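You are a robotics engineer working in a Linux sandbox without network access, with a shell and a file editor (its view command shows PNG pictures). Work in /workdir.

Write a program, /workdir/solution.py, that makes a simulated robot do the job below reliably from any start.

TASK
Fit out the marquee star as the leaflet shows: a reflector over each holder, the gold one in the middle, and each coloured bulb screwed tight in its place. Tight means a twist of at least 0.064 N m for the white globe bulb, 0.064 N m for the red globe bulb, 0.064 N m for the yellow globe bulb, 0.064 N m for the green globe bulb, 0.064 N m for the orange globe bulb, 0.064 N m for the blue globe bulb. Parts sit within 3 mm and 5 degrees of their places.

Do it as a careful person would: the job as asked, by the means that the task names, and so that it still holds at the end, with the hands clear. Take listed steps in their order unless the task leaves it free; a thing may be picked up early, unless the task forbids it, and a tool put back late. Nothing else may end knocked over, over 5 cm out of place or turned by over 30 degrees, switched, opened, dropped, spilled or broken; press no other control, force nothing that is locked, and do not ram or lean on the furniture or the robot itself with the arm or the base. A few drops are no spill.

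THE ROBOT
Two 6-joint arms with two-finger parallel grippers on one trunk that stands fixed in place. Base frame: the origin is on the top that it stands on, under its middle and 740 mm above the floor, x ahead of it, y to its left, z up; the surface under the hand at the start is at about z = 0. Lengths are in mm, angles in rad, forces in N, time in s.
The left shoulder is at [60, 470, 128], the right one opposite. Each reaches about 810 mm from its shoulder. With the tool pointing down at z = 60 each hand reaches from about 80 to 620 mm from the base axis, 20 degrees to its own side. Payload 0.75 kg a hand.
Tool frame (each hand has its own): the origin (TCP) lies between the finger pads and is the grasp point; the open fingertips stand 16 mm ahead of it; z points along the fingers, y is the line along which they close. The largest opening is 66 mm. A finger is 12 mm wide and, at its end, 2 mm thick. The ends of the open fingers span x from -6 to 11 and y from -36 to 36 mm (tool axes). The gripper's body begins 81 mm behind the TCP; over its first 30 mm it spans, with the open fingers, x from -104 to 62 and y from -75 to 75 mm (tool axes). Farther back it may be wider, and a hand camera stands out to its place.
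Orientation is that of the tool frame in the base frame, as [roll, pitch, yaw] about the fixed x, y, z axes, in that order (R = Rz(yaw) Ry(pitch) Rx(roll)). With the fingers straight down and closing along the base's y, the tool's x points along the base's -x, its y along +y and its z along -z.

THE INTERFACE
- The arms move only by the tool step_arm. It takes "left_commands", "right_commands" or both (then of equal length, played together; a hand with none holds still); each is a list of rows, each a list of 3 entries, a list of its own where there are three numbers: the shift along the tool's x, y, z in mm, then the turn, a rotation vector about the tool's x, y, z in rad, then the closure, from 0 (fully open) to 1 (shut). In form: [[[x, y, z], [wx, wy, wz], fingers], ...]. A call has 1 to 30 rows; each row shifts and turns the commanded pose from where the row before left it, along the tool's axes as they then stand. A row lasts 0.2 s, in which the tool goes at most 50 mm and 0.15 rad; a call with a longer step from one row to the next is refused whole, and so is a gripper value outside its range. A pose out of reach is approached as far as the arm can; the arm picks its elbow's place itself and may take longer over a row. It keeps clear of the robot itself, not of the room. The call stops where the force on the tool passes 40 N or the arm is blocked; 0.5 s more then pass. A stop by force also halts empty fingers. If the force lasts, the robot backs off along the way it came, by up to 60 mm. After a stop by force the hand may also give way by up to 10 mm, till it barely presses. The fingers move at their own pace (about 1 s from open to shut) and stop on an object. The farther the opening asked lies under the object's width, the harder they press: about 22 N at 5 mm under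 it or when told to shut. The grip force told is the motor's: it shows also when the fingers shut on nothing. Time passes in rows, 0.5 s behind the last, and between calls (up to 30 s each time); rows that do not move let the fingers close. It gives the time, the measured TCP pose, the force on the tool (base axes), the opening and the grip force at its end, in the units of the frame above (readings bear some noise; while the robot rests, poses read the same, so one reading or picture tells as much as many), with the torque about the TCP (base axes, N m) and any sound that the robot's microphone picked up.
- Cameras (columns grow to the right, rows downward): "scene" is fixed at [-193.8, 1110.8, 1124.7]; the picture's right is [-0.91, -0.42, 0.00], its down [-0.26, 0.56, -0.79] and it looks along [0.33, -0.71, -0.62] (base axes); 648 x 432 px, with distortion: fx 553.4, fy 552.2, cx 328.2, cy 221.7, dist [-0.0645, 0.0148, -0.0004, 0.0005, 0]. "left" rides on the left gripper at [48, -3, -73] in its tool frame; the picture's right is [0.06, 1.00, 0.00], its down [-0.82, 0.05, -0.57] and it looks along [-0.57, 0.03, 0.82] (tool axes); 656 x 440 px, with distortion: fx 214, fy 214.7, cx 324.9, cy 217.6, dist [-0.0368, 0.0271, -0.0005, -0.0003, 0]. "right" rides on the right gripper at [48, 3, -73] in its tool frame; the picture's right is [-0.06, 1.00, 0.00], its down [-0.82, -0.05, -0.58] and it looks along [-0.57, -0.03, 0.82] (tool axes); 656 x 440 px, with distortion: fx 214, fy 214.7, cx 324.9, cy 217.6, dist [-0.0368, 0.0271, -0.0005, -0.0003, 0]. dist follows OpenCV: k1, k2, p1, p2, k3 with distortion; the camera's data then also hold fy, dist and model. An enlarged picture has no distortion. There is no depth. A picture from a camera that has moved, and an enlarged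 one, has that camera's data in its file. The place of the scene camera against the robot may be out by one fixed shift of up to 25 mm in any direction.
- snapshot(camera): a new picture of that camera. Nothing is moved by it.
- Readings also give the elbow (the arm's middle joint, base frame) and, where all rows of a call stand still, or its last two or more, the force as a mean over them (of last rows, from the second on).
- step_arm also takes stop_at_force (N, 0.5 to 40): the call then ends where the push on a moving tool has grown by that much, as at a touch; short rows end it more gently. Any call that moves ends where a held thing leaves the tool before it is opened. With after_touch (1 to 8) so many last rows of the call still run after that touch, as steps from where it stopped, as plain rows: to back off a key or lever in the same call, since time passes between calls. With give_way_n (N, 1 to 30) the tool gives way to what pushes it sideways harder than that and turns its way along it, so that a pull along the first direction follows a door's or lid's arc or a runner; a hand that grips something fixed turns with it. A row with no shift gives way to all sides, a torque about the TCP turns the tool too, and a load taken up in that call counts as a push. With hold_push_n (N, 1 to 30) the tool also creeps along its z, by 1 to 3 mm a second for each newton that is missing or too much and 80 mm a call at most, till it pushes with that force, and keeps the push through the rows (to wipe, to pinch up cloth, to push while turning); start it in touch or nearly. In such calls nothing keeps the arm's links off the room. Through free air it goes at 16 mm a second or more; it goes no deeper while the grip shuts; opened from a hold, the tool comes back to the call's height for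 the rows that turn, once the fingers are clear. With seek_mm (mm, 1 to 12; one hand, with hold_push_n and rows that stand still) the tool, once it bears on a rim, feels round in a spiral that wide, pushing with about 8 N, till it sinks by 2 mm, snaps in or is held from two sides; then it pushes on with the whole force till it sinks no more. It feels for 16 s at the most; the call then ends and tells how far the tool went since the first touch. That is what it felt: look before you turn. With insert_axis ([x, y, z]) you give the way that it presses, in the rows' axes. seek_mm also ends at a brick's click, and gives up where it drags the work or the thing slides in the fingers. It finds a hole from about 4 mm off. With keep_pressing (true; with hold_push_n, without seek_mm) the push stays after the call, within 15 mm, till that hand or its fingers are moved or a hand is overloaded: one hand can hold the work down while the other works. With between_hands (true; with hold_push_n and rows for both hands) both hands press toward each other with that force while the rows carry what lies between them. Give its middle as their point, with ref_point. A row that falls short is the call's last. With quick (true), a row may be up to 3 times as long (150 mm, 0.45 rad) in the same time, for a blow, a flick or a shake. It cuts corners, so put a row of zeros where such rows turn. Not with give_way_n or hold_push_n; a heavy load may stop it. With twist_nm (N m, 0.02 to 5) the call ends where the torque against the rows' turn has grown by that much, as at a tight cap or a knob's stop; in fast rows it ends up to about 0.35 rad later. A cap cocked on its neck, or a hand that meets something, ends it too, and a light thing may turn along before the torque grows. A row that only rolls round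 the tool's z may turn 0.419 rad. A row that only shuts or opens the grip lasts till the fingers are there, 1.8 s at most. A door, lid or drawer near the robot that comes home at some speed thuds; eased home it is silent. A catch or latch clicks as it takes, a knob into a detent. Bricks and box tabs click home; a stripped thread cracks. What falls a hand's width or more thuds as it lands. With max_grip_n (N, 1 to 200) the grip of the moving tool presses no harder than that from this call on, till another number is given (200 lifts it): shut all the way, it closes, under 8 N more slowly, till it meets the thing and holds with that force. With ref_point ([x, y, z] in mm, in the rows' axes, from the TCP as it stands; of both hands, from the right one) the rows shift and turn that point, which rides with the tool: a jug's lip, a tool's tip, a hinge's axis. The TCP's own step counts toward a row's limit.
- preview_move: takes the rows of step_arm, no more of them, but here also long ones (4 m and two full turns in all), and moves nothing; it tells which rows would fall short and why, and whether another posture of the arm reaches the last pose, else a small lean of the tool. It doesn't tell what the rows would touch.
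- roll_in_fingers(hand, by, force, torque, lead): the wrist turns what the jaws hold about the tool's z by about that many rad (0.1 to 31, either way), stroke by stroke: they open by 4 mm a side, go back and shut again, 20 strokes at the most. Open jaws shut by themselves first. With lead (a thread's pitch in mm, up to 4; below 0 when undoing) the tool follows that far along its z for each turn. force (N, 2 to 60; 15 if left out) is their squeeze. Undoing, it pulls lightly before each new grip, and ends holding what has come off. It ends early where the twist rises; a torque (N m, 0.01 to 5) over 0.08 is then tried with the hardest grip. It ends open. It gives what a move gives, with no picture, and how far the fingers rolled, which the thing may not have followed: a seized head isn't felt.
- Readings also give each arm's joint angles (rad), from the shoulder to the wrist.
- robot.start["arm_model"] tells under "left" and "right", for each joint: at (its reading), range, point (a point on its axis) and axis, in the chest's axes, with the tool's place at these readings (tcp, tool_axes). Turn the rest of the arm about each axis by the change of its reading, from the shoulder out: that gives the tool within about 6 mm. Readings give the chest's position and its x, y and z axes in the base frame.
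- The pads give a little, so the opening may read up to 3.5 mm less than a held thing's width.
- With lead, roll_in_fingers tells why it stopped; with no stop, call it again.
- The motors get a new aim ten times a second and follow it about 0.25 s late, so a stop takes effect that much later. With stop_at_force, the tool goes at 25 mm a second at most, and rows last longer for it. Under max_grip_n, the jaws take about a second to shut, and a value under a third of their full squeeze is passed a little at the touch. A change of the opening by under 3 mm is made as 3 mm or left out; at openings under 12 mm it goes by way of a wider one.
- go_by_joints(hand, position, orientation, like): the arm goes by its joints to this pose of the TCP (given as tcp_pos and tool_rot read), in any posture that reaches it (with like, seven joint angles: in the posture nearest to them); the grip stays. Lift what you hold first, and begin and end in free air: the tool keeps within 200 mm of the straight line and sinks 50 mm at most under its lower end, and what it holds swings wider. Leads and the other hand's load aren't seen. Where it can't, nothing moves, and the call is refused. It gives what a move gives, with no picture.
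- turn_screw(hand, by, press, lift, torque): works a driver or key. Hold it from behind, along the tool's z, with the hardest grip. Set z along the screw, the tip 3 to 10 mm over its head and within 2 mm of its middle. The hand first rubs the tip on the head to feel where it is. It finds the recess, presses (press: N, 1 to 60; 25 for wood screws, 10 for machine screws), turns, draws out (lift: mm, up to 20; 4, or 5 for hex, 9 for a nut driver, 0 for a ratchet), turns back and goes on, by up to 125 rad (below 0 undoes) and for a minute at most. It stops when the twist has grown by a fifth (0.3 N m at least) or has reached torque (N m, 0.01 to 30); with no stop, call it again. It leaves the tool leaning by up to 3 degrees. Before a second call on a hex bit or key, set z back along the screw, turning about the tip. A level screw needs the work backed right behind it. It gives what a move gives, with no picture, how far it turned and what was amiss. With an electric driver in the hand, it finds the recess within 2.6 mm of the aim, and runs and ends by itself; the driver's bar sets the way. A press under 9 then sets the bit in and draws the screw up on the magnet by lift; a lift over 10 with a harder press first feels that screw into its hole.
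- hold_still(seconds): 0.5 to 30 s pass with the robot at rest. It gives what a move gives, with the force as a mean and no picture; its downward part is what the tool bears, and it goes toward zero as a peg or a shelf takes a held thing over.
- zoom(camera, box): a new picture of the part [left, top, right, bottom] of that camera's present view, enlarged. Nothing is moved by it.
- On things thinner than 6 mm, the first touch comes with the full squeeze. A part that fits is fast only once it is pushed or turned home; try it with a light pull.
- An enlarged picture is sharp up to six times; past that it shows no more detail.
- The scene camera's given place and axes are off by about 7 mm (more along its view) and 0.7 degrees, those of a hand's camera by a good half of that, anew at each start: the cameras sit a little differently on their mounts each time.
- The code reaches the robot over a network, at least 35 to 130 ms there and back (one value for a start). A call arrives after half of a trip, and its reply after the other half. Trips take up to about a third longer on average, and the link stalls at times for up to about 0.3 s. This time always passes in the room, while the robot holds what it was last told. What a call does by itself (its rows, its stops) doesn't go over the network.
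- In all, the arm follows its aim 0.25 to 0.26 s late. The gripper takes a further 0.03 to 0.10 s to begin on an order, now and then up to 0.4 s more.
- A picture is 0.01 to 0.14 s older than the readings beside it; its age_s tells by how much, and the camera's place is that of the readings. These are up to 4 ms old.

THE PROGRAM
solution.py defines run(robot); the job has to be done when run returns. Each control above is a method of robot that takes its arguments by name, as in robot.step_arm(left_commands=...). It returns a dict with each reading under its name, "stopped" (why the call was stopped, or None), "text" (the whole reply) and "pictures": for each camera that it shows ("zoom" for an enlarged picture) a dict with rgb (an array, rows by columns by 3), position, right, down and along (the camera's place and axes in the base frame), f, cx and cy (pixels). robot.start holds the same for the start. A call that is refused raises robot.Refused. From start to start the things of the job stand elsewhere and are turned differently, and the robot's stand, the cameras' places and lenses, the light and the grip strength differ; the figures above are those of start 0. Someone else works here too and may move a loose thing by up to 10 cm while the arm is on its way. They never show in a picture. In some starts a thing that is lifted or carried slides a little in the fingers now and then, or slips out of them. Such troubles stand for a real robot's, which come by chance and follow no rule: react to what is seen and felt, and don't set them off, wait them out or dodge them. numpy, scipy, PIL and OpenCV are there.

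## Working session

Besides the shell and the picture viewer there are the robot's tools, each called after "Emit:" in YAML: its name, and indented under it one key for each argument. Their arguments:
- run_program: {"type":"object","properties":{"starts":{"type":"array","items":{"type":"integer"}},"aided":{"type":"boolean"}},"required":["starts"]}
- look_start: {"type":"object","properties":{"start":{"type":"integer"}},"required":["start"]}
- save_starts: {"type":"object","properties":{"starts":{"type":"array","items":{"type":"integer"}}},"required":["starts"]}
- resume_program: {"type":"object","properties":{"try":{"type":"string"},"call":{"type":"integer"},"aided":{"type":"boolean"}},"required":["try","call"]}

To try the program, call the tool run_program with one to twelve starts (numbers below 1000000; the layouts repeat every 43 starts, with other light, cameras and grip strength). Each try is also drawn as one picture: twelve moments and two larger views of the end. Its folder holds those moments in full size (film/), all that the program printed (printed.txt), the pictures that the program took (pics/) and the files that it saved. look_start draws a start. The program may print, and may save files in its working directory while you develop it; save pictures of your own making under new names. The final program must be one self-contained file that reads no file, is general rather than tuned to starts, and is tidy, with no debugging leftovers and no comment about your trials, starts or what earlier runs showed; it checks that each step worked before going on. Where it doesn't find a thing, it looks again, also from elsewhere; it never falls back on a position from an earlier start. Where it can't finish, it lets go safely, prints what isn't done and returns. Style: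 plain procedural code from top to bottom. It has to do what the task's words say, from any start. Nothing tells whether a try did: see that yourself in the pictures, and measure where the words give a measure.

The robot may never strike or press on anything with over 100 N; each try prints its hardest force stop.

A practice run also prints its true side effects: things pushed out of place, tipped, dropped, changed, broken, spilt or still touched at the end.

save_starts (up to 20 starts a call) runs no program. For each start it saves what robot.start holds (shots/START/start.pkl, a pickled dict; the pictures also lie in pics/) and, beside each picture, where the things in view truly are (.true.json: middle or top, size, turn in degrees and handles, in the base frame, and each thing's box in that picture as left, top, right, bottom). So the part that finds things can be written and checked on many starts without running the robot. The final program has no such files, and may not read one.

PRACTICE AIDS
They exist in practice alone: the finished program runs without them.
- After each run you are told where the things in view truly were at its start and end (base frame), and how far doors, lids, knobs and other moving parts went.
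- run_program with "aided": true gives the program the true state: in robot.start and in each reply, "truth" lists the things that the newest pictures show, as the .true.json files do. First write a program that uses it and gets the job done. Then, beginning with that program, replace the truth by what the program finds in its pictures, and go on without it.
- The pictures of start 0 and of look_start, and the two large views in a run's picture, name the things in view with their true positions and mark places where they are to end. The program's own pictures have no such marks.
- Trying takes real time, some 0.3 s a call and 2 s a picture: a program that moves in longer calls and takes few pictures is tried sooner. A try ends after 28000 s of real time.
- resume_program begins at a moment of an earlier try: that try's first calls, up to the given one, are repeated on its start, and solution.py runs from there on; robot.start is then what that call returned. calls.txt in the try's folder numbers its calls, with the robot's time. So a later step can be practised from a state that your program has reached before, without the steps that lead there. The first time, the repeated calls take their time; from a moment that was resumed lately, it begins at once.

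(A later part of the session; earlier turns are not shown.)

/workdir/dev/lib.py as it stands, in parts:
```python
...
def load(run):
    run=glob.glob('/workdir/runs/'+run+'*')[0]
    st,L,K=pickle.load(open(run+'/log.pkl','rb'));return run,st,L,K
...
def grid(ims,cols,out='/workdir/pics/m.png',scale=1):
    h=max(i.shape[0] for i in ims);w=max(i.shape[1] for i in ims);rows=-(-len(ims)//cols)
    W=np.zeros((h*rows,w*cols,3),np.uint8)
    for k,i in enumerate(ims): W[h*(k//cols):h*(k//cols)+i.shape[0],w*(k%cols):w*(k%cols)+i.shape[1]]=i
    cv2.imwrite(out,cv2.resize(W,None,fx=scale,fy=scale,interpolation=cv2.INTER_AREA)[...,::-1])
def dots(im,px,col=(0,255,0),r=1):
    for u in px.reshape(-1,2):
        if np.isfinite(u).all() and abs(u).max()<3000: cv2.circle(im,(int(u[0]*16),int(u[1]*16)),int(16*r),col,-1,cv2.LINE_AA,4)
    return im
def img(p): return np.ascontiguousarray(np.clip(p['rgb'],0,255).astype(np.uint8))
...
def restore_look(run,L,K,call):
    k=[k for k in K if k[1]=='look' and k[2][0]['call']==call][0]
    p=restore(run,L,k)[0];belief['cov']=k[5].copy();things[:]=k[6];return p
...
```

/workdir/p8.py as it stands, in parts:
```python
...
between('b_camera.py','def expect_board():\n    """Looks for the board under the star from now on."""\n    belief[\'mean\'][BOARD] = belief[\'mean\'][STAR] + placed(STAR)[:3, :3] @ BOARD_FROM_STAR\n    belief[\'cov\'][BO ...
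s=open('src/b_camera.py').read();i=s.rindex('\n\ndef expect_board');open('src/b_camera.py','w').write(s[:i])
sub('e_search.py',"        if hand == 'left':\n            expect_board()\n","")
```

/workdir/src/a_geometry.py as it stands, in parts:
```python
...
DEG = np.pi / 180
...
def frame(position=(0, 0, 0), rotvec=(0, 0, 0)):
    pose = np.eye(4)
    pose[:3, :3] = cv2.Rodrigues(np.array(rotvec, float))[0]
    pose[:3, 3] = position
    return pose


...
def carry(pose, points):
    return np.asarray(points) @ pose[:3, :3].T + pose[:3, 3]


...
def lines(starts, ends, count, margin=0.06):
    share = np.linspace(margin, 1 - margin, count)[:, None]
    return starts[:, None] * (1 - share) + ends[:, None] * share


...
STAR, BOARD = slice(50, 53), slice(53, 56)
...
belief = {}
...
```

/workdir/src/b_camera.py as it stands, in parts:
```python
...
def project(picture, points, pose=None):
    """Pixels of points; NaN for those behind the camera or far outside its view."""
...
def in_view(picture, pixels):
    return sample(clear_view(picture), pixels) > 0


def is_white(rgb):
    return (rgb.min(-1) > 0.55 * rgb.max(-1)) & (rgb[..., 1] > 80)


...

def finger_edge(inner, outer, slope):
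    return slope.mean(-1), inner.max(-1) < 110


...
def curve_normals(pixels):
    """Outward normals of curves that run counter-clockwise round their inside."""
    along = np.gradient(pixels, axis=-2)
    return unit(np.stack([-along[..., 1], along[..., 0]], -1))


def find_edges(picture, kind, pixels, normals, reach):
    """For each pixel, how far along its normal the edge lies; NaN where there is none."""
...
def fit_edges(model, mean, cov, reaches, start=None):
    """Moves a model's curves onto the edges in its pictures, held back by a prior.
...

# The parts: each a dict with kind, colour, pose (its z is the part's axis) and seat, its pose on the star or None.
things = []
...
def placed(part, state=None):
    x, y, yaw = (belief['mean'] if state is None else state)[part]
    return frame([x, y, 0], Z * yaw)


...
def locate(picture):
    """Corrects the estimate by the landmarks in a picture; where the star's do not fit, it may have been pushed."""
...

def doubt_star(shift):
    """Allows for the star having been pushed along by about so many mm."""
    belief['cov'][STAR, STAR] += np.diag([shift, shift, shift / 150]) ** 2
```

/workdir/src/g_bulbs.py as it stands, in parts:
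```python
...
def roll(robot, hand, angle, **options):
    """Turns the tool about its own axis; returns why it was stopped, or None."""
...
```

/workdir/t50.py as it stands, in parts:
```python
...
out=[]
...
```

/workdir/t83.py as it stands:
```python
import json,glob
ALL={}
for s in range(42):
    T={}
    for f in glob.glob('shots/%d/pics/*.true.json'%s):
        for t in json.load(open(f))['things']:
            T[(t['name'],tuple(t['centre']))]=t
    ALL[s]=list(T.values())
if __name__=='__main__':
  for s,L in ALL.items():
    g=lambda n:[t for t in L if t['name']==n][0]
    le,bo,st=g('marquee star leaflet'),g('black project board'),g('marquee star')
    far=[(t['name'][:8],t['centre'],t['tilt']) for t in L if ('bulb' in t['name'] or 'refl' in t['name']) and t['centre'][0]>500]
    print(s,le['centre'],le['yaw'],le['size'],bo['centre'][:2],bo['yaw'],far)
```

View /workdir/pics/m.png

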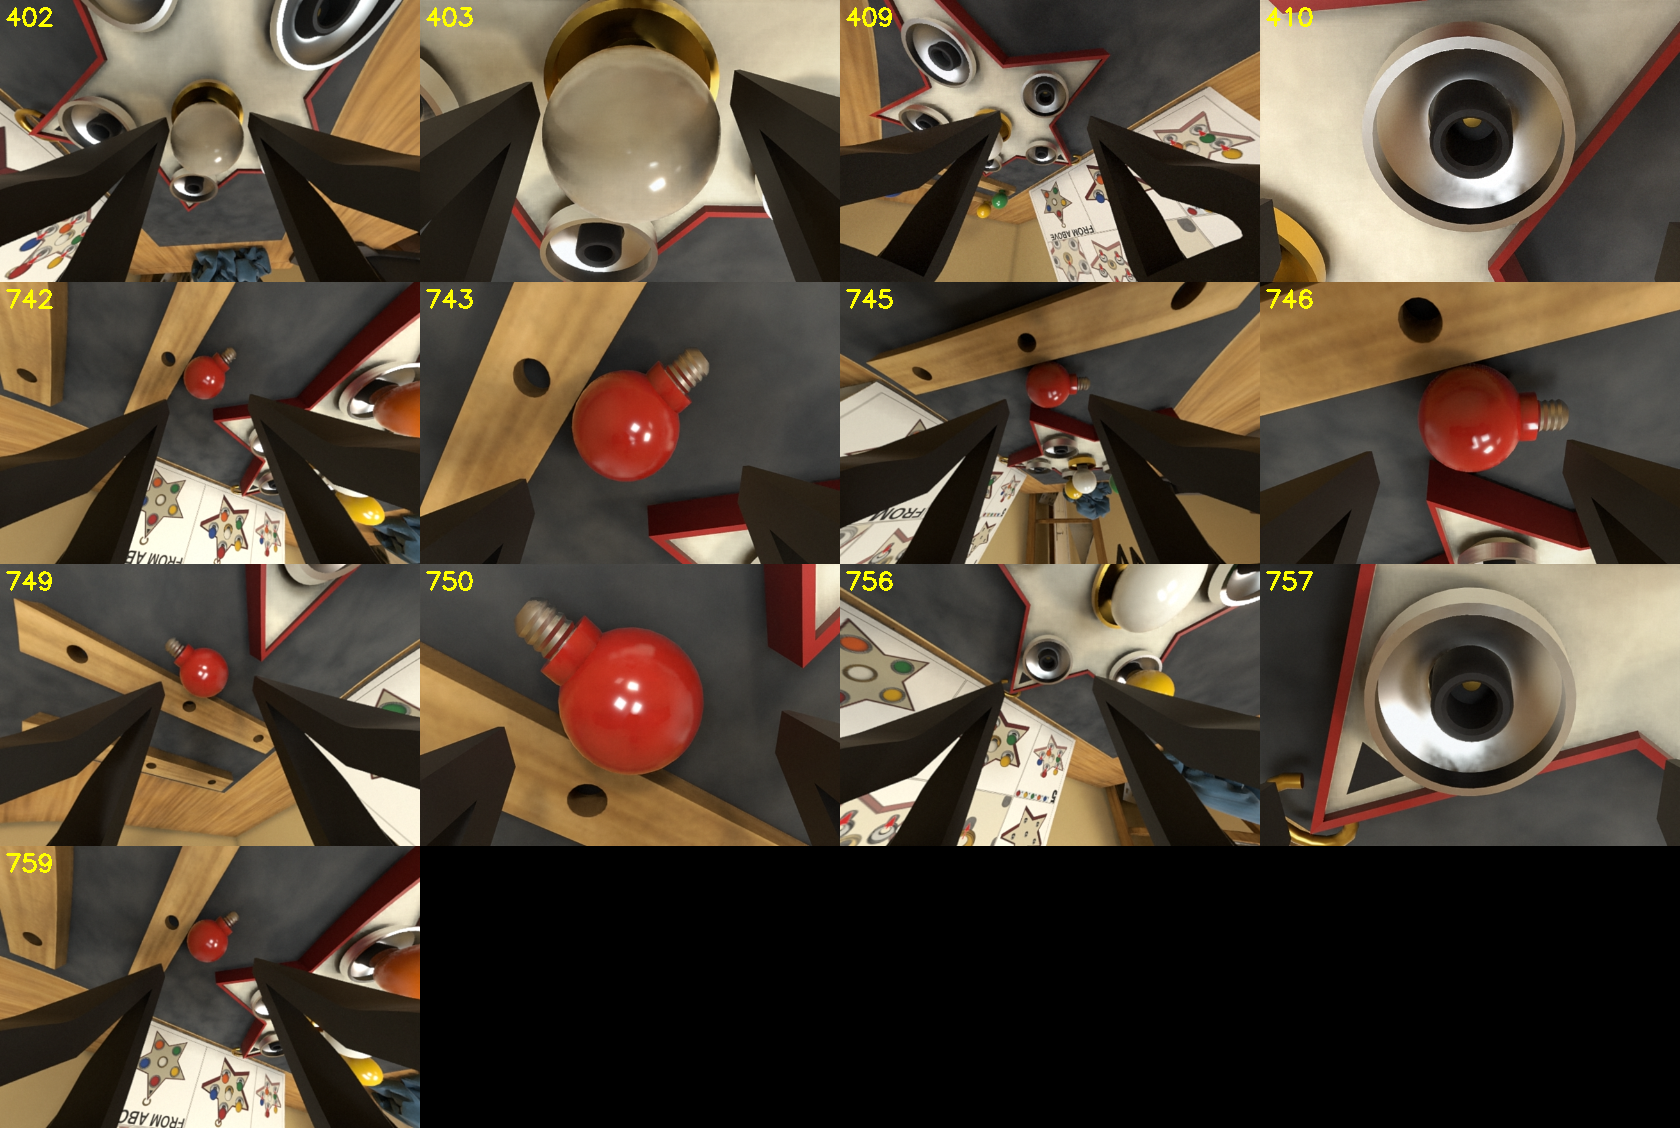

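```bash
cd /workdir; cat > t84.py <<'E'
exec(open('dev/lib.py').read())
from t83 import ALL
s=int(sys.argv[1])
run,st,L,K=load('031_start%d'%s)
le=[t for t in ALL[s] if t['name']=='marquee star leaflet'][0];bo=[t for t in ALL[s] if t['name']=='black project board'][0]
looks=[k for k in K if k[1]=='look'][:9]
ims=[]
for k in looks:
    p=restore_look(run,L,K,k[2][0]['call']);locate(p)
    M=placed(BOARD)@frame((np.array(le['centre'])-bo['centre'])*[1,1,0],Z*(le['yaw']+90)*DEG)
    C=np.array([[-96.5,-210,0],[-96.5,210,0],[0,210,265],[0,-210,265]]);D=C*[-1,1,1]
    im=img(p)
    dots(im,project(p,carry(M,lines(C,np.roll(C,-1,0),20))));dots(im,project(p,carry(M,lines(D,np.roll(D,-1,0),20))),(255,0,255))
    ims.append(im)
grid(ims[:6],3)
E
python3 t84.py 26
```

```text
(no output)
```

View /workdir/pics/m.png

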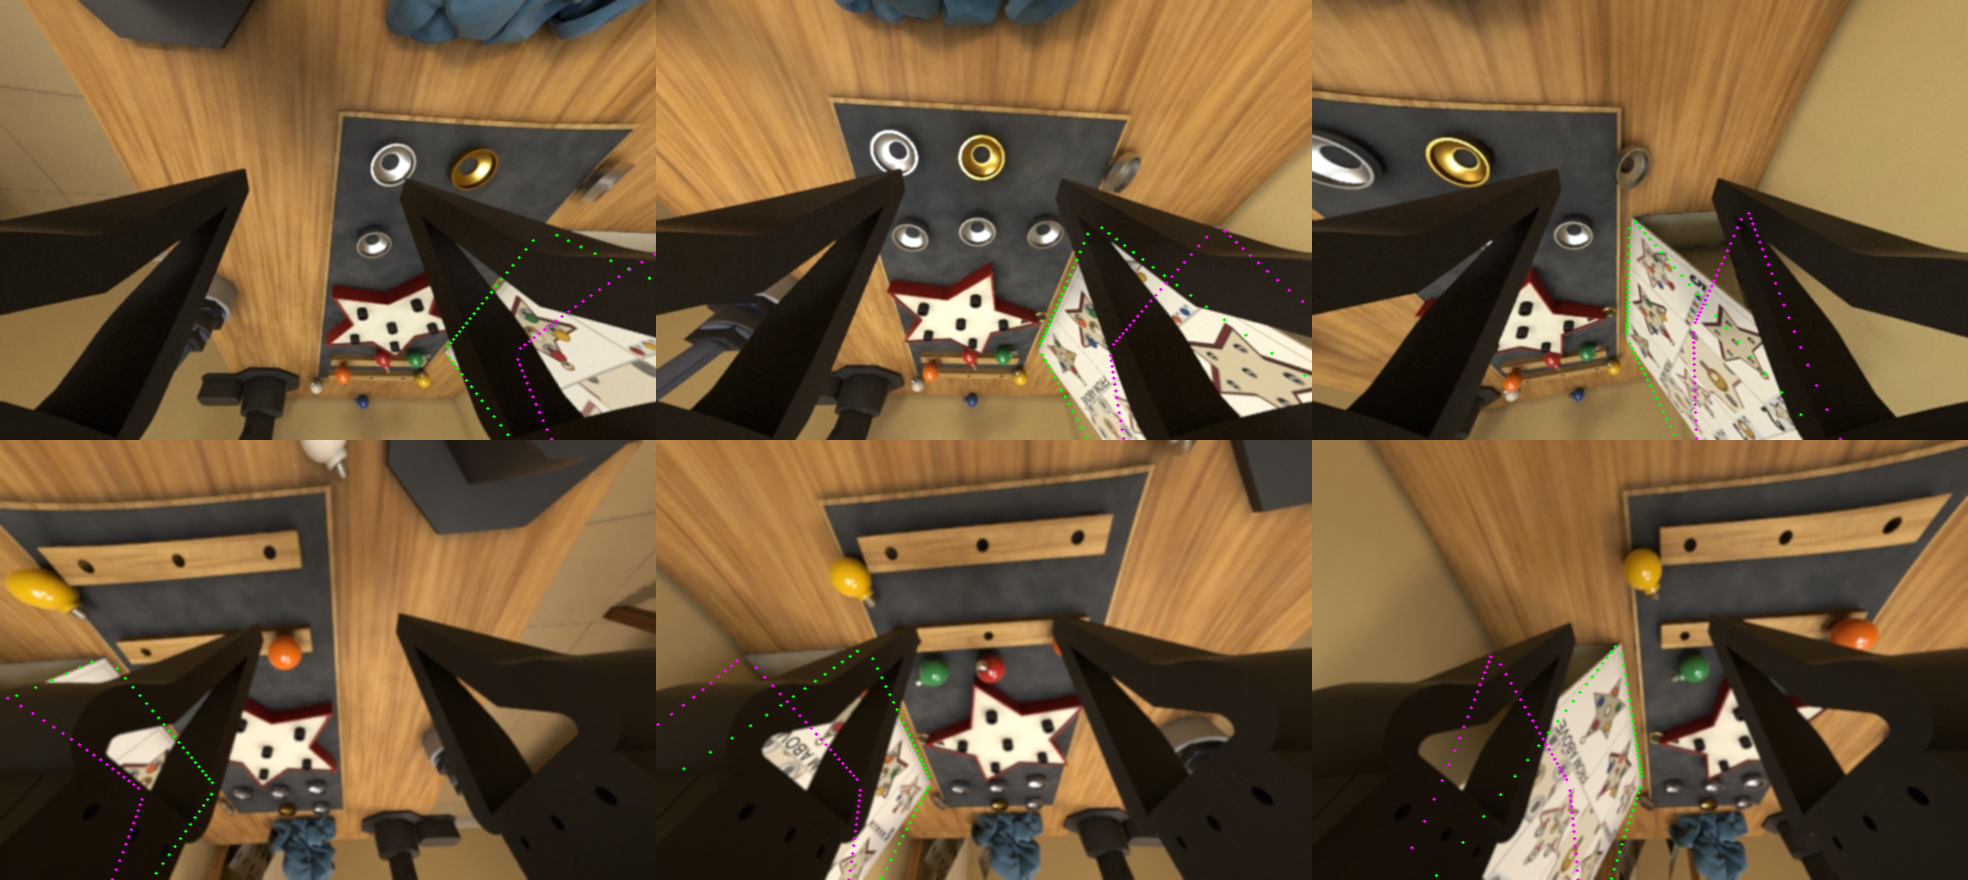

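```bash
cd /workdir; cat > t85.py <<'E'
exec(open('dev/lib.py').read())
from t83 import ALL
s=int(sys.argv[1])
run,st,L,K=load('031_start%d'%s)
le=[t for t in ALL[s] if t['name']=='marquee star leaflet'][0];bo=[t for t in ALL[s] if t['name']=='black project board'][0]
looks=[k for k in K if k[1]=='look']
ims=[]
C=np.array([[-96.5,-210,0],[-96.5,210,0],[float(sys.argv[2]),210,265],[float(sys.argv[2]),-210,265]]);D=np.array([[-96.5,-210,0],[-96.5,210,0],[96.5,210,0],[96.5,-210,0]])
sel=[]
for k in looks:
    p=dict(k[2][0]);belief['mean']=k[4].copy()
    M=placed(BOARD)@frame((np.array(le['centre'])-bo['centre'])*[1,1,0],Z*(le['yaw']+90)*DEG)
    px=project(p,carry(M,lines(C,np.roll(C,-1,0),20))).reshape(-1,2)
    sel.append((((px[:,0]>0)&(px[:,0]<656)&(px[:,1]>0)&(px[:,1]<200)).sum(),k))
sel=sorted(sel,key=lambda e:-e[0])
for _,k in [(0,looks[2]),(0,looks[5])]+sel[:16:4]:
    p=restore_look(run,L,K,k[2][0]['call']);locate(p)
    M=placed(BOARD)@frame((np.array(le['centre'])-bo['centre'])*[1,1,0],Z*(le['yaw']+90)*DEG)
    im=img(p)
    dots(im,project(p,carry(M,lines(C,np.roll(C,-1,0),20))));dots(im,project(p,carry(M,lines(D,np.roll(D,-1,0),20))),(255,0,255))
    ims.append(im)
grid(ims[:6],3)
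E
python3 t85.py 26 28; python3 -c "
import cv2
a=cv2.imread('/workdir/shots/39/pics/000_scene.png');b=cv2.imread('/workdir/runs/032_start33/film/11_1340s.png');print(a.shape,b.shape)
import numpy as np
cv2.imwrite('/workdir/pics/n.png',np.hstack([cv2.resize(a[110:290,180:380],None,fx=4,fy=4,interpolation=cv2.INTER_CUBIC),cv2.resize(b[50:230,260:460],None,fx=4,fy=4,interpolation=cv2.INTER_CUBIC)]))"
```

```text
(432, 648, 3) (400, 640, 3)
```

View /workdir/pics/m.png

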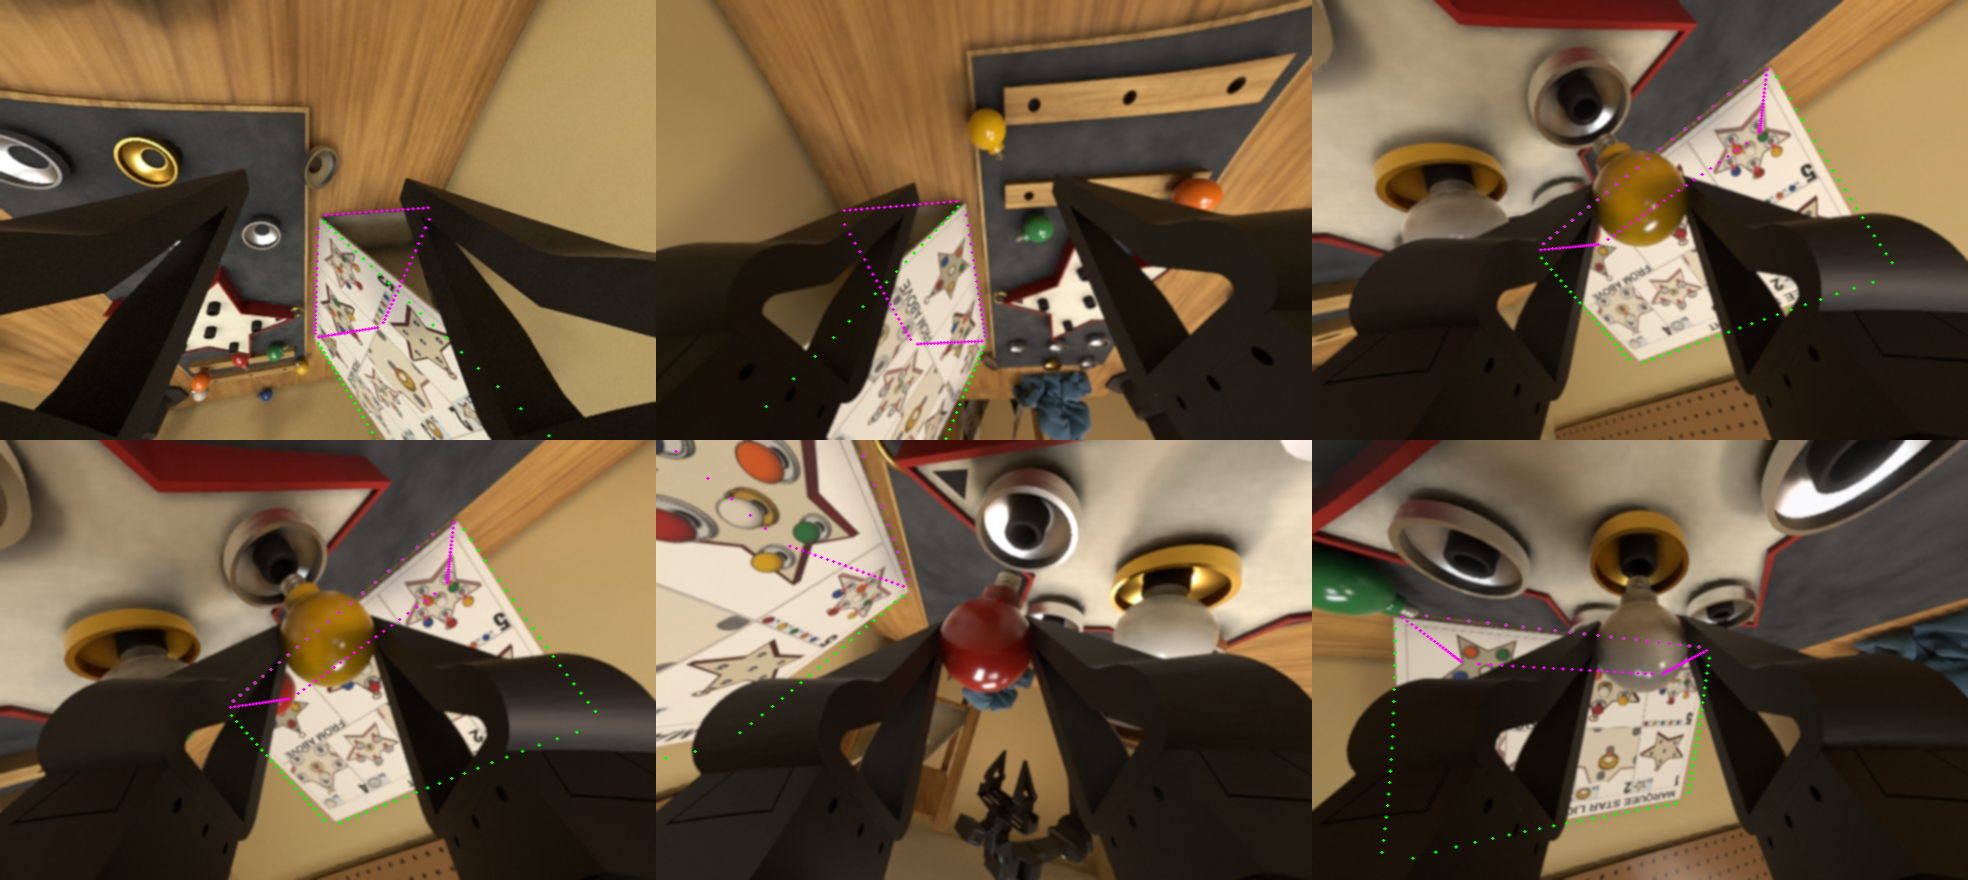

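View /workdir/pics/n.png

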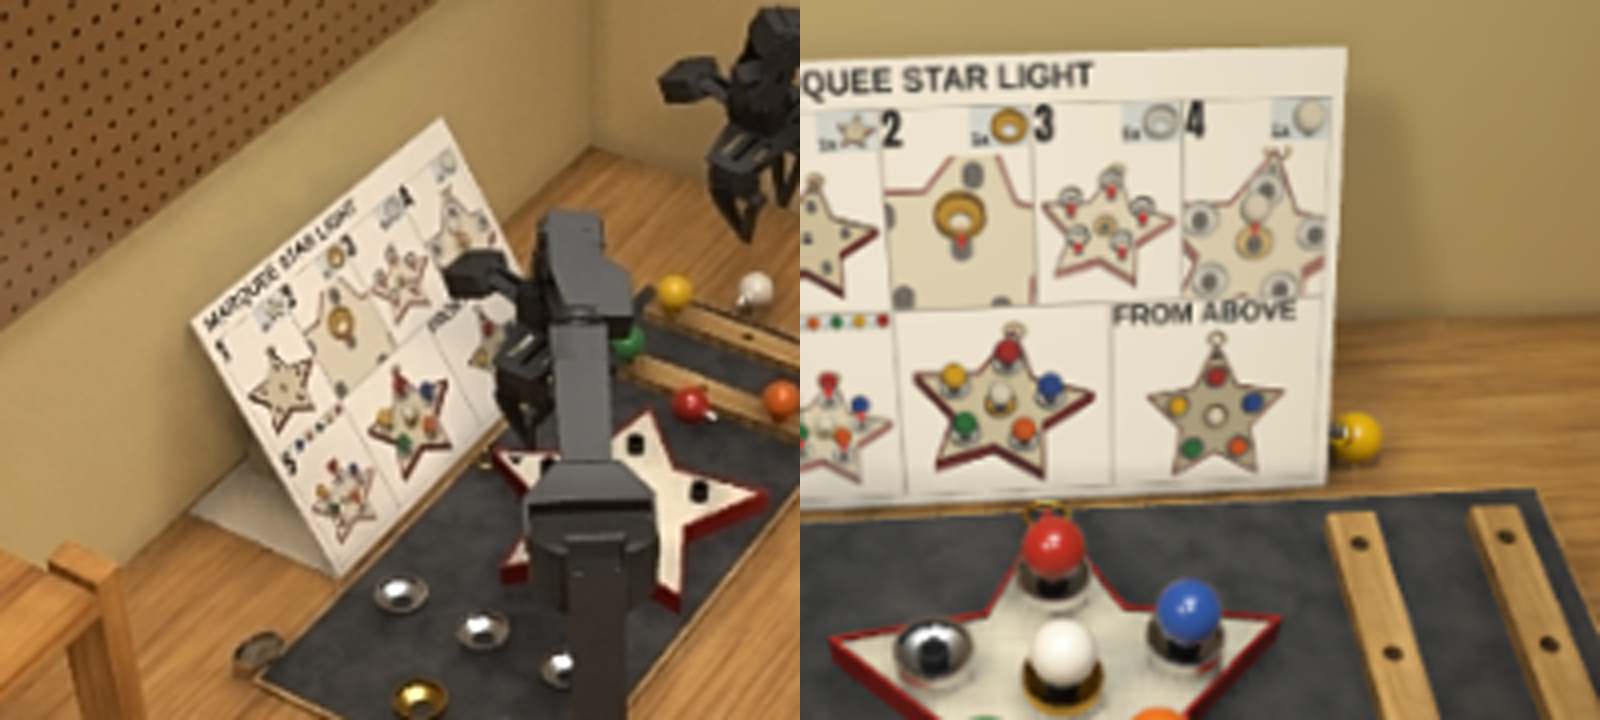

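```bash
cd /workdir; cp -r src src_032; cat ed.py; python3 - <<'E'
from ed import *
import re
p='src/b_camera.py';s=open(p).read()
s=s.replace('''def finger_edge(inner, outer, slope):''','''def leaflet_edge(inner, outer, slope):
    return -slope[..., 2], is_white(inner) & (outer[..., 2] < 0.8 * inner[..., 2])


def finger_edge(inner, outer, slope):''')
s=s.replace('''# The parts: each a dict''','''# The leaflet stands behind the board and leans back: the corners of its sheet, from the middle of its foot.
LEAFLET_CORNERS = np.array([[0, -210, 0], [124, -210, 265], [124, 210, 265], [0, 210, 0]])
LEAFLET_FROM_BOARD = np.array([175.0, 0, 0])

# The leaflet's pose in the board's frame, and by how much it may be out sideways.
leaflet = {'pose': frame(LEAFLET_FROM_BOARD), 'doubt': 44}
# The parts: each a dict''')
s=s.replace('''def doubt_star(shift):''','''def find_leaflet(pictures):
    """Measures where the leaflet stands, if the pictures show enough of its two sides."""
    edges = lines(LEAFLET_CORNERS, np.roll(LEAFLET_CORNERS, -1, 0), 24)

    def moved(x):
        return frame(LEAFLET_FROM_BOARD + [x[0], x[1], 0], Z * x[2])

    def model(x):
        curves = carry(placed(BOARD) @ moved(x), edges)
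        return [(picture, leaflet_edge, project(picture, part))
                for part in (curves[::2], curves[1::2]) for picture in pictures]

    fits = [fit_edges(model, np.zeros(3), np.diag([6, 40, DEG]) ** 2, (9, 5, 3), Y * y) for y in range(-60, 61, 15)]
    x, _, counts = max(fits, key=lambda fit: fit[2][:, 0].sum())
    found, shown = counts[:len(pictures)].sum(0)
    say('leaflet', x * [1, 1, 1 / DEG], found, shown, counts[len(pictures):].sum(0))  # DEV
    if found > max(12, 0.25 * shown):
        leaflet.update(pose=moved(x), doubt=4)


def doubt_star(shift):''')
open(p,'w').write(s)
E
cat > t86.py <<'E'
exec(open('dev/lib.py').read())
from t83 import ALL
import time
from multiprocessing import Pool
def one(r):
    global say
    s=int(r.split('start')[1]);out=[]
    try: run,st,L,K=load(r+'/../'+r+'/')
    except Exception as e: return
    le=[t for t in ALL[s%43] if t['name']=='marquee star leaflet'][0];bo=[t for t in ALL[s%43] if t['name']=='black project board'][0]
    looks=[k for k in K if k[1]=='look'][:9]
    if len(looks)<9: return
    P=[]
    for k in looks:
        p=restore_look(run,L,K,k[2][0]['call']);locate(p);P.append(p)
    say=lambda *a: out.append(a)
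    t=time.time();find_leaflet(P)
    say=lambda *a: None
    print(r,*out[-1],'true',np.array(le['centre'][:2])-bo['centre'][:2]-[271.5,0],le['yaw']+90,'%.1fs'%(time.time()-t),flush=True)
def load(run):
    run='/workdir/runs/'+run.split('/')[0]
    st,L,K=pickle.load(open(run+'/log.pkl','rb'));return run,st,L,K
R=sorted(os.path.basename(os.path.dirname(f)) for pat in sys.argv[1:] for f in glob.glob('runs/%s_start*/log.pkl'%pat))
with Pool(4) as p: p.map(one,R,1)
E
nproc; OMP_NUM_THREADS=1 python3 t86.py 031 030 029 028 027
```

```text
def sub(f,a,b):
    f='/workdir/src/'+f if '/' not in f else f
    s=open(f).read();assert s.count(a)==1,(f,a,s.count(a));open(f,'w').write(s.replace(a,b))
def between(f,a,b,new):
    f='/workdir/src/'+f if '/' not in f else f
    s=open(f).read();assert s.count(a)==1,(f,a,s.count(a));i=s.index(a);j=s.index(b,i+1) if b else len(s);open(f,'w').write(s[:i]+new+s[j:])
2
027_start16 leaflet [ 6.25 -4.32  0.24] 41 157 [ 90 141] true [ 4.5 -1. ] 0.0 0.2s
027_start6 leaflet [ 0.15 -5.89  0.55] 37 150 [ 40 138] true [-1.5  0. ] 0.0 0.4s
027_start14 leaflet [  4.43 -17.42  -0.16] 39 153 [ 74 134] true [  2.5 -18. ] 0.0 0.4s
027_start0 leaflet [  3.63 -18.87   0.48] 42 165 [ 76 149] true [  1.5 -16. ] 1.0 0.4s
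028_start10 leaflet [ 0.1  -1.72 -0.21] 41 165 [ 85 152] true [-1.5  0. ] 0.0 0.3s
028_start13 leaflet [ -2.53 -62.13   0.04] 10 142 [ 6 95] true [-1.5  0. ] 0.0 0.4s
028_start11 leaflet [  3.85 -11.85  -0.61] 49 170 [ 89 149] true [  2.5 -11. ] 0.0 0.5s
028_start12 leaflet [ 0.65 -0.24  0.05] 38 154 [ 76 141] true [-1.5  0. ] 0.0 0.5s
028_start15 leaflet [ 0.18  0.11 -0.16] 38 158 [ 92 143] true [-1.5  0. ] 0.0 0.5s
028_start18 leaflet [-0.31 -0.15 -0.13] 38 158 [ 75 137] true [-1.5  0. ] 0.0 0.4s
028_start3 leaflet [-0.03 -2.04 -0.11] 42 168 [ 88 151] true [-1.5  0. ] 0.0 0.2s
028_start2 leaflet [ 4.53 26.1   0.69] 41 149 [ 98 139] true [ 3.5 29. ] 1.0 0.5s
028_start44 leaflet [-0.06 -1.02 -0.22] 39 156 [ 84 139] true [-1.5  0. ] 0.0 0.4s
028_start7 leaflet [ 0.23 -3.16 -0.01] 35 160 [ 98 139] true [-1.5  0. ] 0.0 0.2s
028_start9 leaflet [ 5.76 -9.35 -0.7 ] 46 161 [ 64 142] true [  2.5 -14. ] -1.0 0.7s
028_start8 leaflet [ 0.25 -2.03 -0.04] 37 160 [ 86 143] true [-1.5  0. ] 0.0 0.4s
029_start11 leaflet [  4.81 -11.19  -0.5 ] 48 171 [ 68 150] true [  2.5 -11. ] 0.0 0.2s
029_start22 leaflet [-0.4  -2.73 -0.17] 39 153 [ 84 139] true [-1.5  0. ] 0.0 0.2s
029_start20 leaflet [-0.01 -1.25 -0.22] 41 153 [ 90 138] true [-1.5  0. ] 0.0 0.4s
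029_start19 leaflet [ 0.21 -0.34  0.08] 45 180 [ 95 154] true [-1.5  0. ] 0.0 0.5s
029_start21 leaflet [ 0.66  1.66 -0.23] 40 163 [ 85 143] true [-1.5  0. ] 0.0 0.4s
029_start24 leaflet [-0.06  1.45 -0.27] 38 154 [ 77 136] true [-1.5  0. ] 0.0 0.5s
029_start7 leaflet [ 0.27 -0.25 -0.24] 41 160 [ 82 139] true [-1.5  0. ] 0.0 0.4s
029_start4 leaflet [ 2.55 10.69 -0.5 ] 39 158 [ 76 143] true [ 1.5 12. ] 0.0 0.4s
030_start11 leaflet [  3.7  -13.17  -0.67] 45 168 [ 96 149] true [  2.5 -11. ] 0.0 0.6s
030_start13 leaflet [-0.63 -1.74 -0.23] 39 162 [ 90 151] true [-1.5  0. ] 0.0 0.2s
030_start17 leaflet [  3.53 -36.58  -0.84] 47 161 [ 91 138] true [  2.5 -39. ] -1.0 0.3s
030_start20 leaflet [-0.21 -1.76 -0.2 ] 40 154 [ 78 138] true [-1.5  0. ] 0.0 0.7s
030_start19 leaflet [ 0.26 -0.84  0.21] 44 176 [ 87 155] true [-1.5  0. ] 0.0 0.5s
030_start21 leaflet [ 0.34 -0.64 -0.09] 42 163 [ 83 142] true [-1.5  0. ] 0.0 0.5s
030_start22 leaflet [-0.31 -4.   -0.09] 40 158 [ 87 140] true [-1.5  0. ] 0.0 0.4s
030_start5 leaflet [ 0.31 -0.24 -0.07] 42 155 [ 88 146] true [-1.5  0. ] 0.0 0.5s
030_start23 leaflet [ 3.86 37.95 -0.89] 38 162 [ 76 148] true [ 2.5 39. ] -1.0 0.5s
031_start22 leaflet [-0.08 -2.03 -0.24] 42 156 [ 87 141] true [-1.5  0. ] 0.0 0.4s
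031_start19 leaflet [ 0.34 -1.    0.19] 44 177 [ 87 154] true [-1.5  0. ] 0.0 0.4s
031_start24 leaflet [ 0.27  2.71 -0.25] 38 154 [ 75 138] true [-1.5  0. ] 0.0 0.5s
031_start25 leaflet [ 8.95 20.51  0.22] 39 154 [ 90 141] true [ 6.5 22. ] 0.0 0.4s
031_start26 leaflet [ 6.34 13.41  0.45] 39 151 [ 89 138] true [ 3.5 13. ] 1.0 0.4s
031_start28 leaflet [ 0.38  1.76 -0.17] 42 154 [ 91 141] true [-1.5  0. ] 0.0 0.5s
031_start29 leaflet [ 7.89 -8.13 -0.54] 51 171 [102 156] true [ 5.5 -9. ] -1.0 0.5s
031_start27 leaflet [ 1.01  2.83 -0.23] 31 156 [ 84 142] true [-1.5  0. ] 0.0 0.2s
031_start4 leaflet [ 2.97 11.52 -0.4 ] 40 159 [ 79 144] true [ 1.5 12. ] 0.0 0.2s
```

```bash
cd /workdir; cat > t87.py <<'E'
exec(open('dev/lib.py').read())
def load(run):
    run='/workdir/runs/'+run
    st,L,K=pickle.load(open(run+'/log.pkl','rb'));return run,st,L,K
ims=[]
for r in sys.argv[1:]:
    run,st,L,K=load(r);P=[]
    for k in [k for k in K if k[1]=='look'][:9]:
        p=restore_look(run,L,K,k[2][0]['call']);locate(p);P.append(p)
    find_leaflet(P)
    edges = lines(LEAFLET_CORNERS, np.roll(LEAFLET_CORNERS, -1, 0), 24)
    for p in (P[2],P[5],P[6]):
        px=project(p,carry(placed(BOARD)@leaflet['pose'],edges));n=curve_normals(px).reshape(-1,2);px=px.reshape(-1,2)
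        ok=np.isfinite(n[:,0])&in_view(p,px);im=img(p)
        if ok.any():
            g=find_edges(p,leaflet_edge,px[ok],n[ok],6)
            dots(im,px[ok],(255,0,255));dots(im,px[ok]+n[ok]*g[:,None])
        ims.append(im)
grid(ims,3)
E
python3 t87.py 027_start6 030_start22 028_start13
```

```text
(no output)
```

View /workdir/pics/m.png

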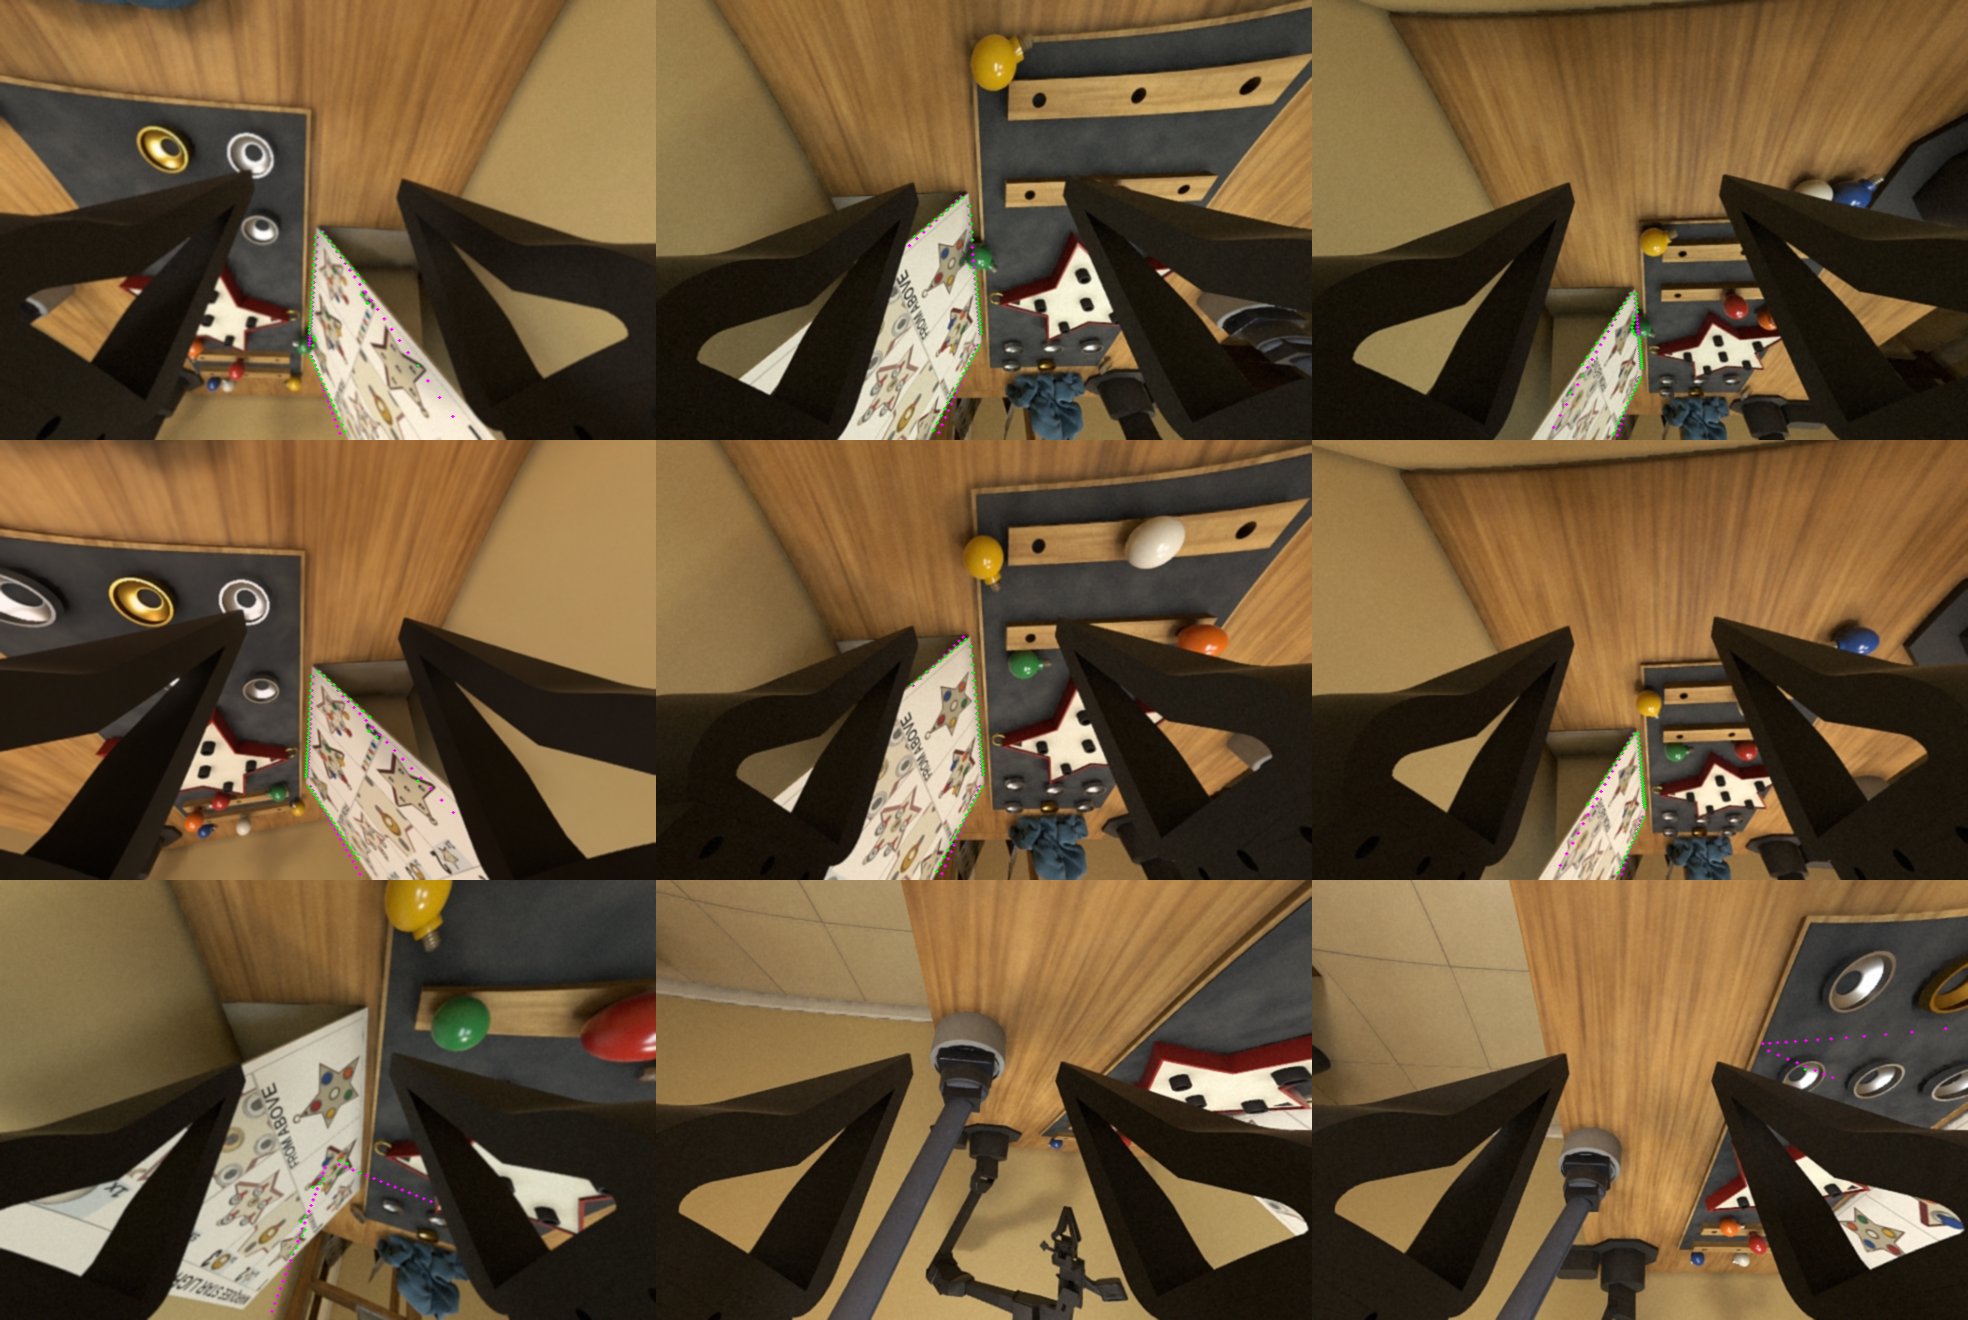

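```bash
cd /workdir; sed -i 's/\[124, -210, 265\], \[124, 210, 265\]/[141, -210, 265], [141, 210, 265]/' src/b_camera.py; OMP_NUM_THREADS=1 python3 t86.py 031 030 029 028 027 | awk '{$2="";print}' | cut -c1-100
```

```text
027_start14  [ 3.3 -16.38 -0.07] 82 149 [ 64 134] true [ 2.5 -18. ] 0.0 0.4s
027_start6  [-1.35 1.42 0.07] 82 148 [ 59 139] true [-1.5 0. ] 0.0 0.4s
027_start16  [ 5.46 -1.85 0.42] 69 155 [ 87 142] true [ 4.5 -1. ] 0.0 0.5s
027_start0  [ 2.17 -16.13 0.86] 83 159 [ 83 152] true [ 1.5 -16. ] 1.0 0.8s
028_start10  [-1.15 -0.01 0.03] 82 159 [ 59 153] true [-1.5 0. ] 0.0 0.2s
028_start13  [ -1.92 -63.35 0.47] 12 142 [ 6 99] true [-1.5 0. ] 0.0 0.4s
028_start11  [ 3.22 -10.37 -0.42] 85 166 [ 73 150] true [ 2.5 -11. ] 0.0 0.5s
028_start15  [-0.82 1.66 0.09] 89 156 [ 74 143] true [-1.5 0. ] 0.0 0.2s
028_start12  [-0.39 2.53 0.25] 82 151 [ 64 143] true [-1.5 0. ] 0.0 0.5s
028_start18  [-1.1 0.49 0.1 ] 73 154 [ 81 137] true [-1.5 0. ] 0.0 0.5s
028_start3  [-1.22 0.94 0.07] 90 162 [ 78 154] true [-1.5 0. ] 0.0 0.4s
028_start2  [ 3.48 27.35 1.07] 72 147 [ 78 139] true [ 3.5 29. ] 1.0 0.5s
028_start44  [-1.17 0.48 0.09] 81 152 [ 78 139] true [-1.5 0. ] 0.0 0.6s
028_start7  [-0.73 1.4 0.06] 89 156 [ 74 138] true [-1.5 0. ] 0.0 0.2s
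028_start9  [ 5.45 -7.94 -0.65] 76 157 [ 67 142] true [ 2.5 -14. ] -1.0 0.5s
028_start8  [-0.59 1.94 0.12] 90 156 [ 73 144] true [-1.5 0. ] 0.0 0.8s
029_start11  [ 3.93 -9.23 -0.42] 86 166 [ 72 152] true [ 2.5 -11. ] 0.0 0.8s
029_start20  [-1.12 0.56 0.03] 80 148 [ 76 140] true [-1.5 0. ] 0.0 0.5s
029_start19  [-1.08 0.51 0.12] 76 176 [ 73 154] true [-1.5 0. ] 0.0 0.7s
029_start22  [-1.36 -0.74 0.02] 64 148 [ 75 141] true [-1.5 0. ] 0.0 0.7s
029_start21  [-1. 0.9 0.03] 78 160 [ 72 143] true [-1.5 0. ] 0.0 0.2s
029_start24  [-1.48 0.49 0.08] 73 150 [ 76 137] true [-1.5 0. ] 0.0 0.4s
029_start4  [ 1.48 12.57 -0.24] 84 154 [ 64 144] true [ 1.5 12. ] 0.0 0.7s
029_start7  [-0.94 0.54 0.05] 79 157 [ 72 140] true [-1.5 0. ] 0.0 0.2s
030_start11  [ 2.74 -11.41 -0.46] 75 163 [ 78 149] true [ 2.5 -11. ] 0.0 0.3s
030_start17  [ 2.68 -36.17 -0.73] 88 160 [ 72 139] true [ 2.5 -39. ] -1.0 0.2s
030_start13  [-1.61 -1.46 -0. ] 70 159 [ 80 151] true [-1.5 0. ] 0.0 0.4s
030_start19  [-0.94 0.81 0.13] 80 172 [ 73 156] true [-1.5 0. ] 0.0 0.5s
030_start20  [-1.35 0.25 0.03] 79 149 [ 78 138] true [-1.5 0. ] 0.0 0.5s
030_start22  [-1.17 -0.23 0.04] 66 153 [ 68 140] true [-1.5 0. ] 0.0 0.5s
030_start21  [-0.52 1.93 0.06] 85 161 [ 80 144] true [-1.5 0. ] 0.0 0.5s
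030_start5  [-0.92 1.37 0.15] 89 154 [ 73 148] true [-1.5 0. ] 0.0 0.2s
030_start23  [ 2.67 39.47 -1.02] 81 157 [ 72 149] true [ 2.5 39. ] -1.0 0.5s
031_start22  [-1.17 -0.33 0.07] 74 152 [ 77 141] true [-1.5 0. ] 0.0 0.5s
031_start24  [-1.27 1.5 0.13] 79 150 [ 72 138] true [-1.5 0. ] 0.0 0.2s
031_start19  [-0.75 0.81 0.14] 78 173 [ 73 154] true [-1.5 0. ] 0.0 0.5s
031_start25  [ 8.31 22.57 0.43] 87 152 [ 74 142] true [ 6.5 22. ] 0.0 0.2s
031_start26  [ 5.7 14.68 0.73] 79 148 [ 87 139] true [ 3.5 13. ] 1.0 0.5s
031_start27  [-0.75 0.98 0.16] 72 153 [ 73 143] true [-1.5 0. ] 0.0 0.2s
031_start28  [-1. 1.43 0.09] 84 150 [ 72 142] true [-1.5 0. ] 0.0 0.4s
031_start29  [ 7.17 -5.66 -0.47] 89 167 [ 84 157] true [ 5.5 -9. ] -1.0 0.2s
031_start4  [ 2.23 13.92 -0.2 ] 89 157 [ 73 145] true [ 1.5 12. ] 0.0 0.2s
```

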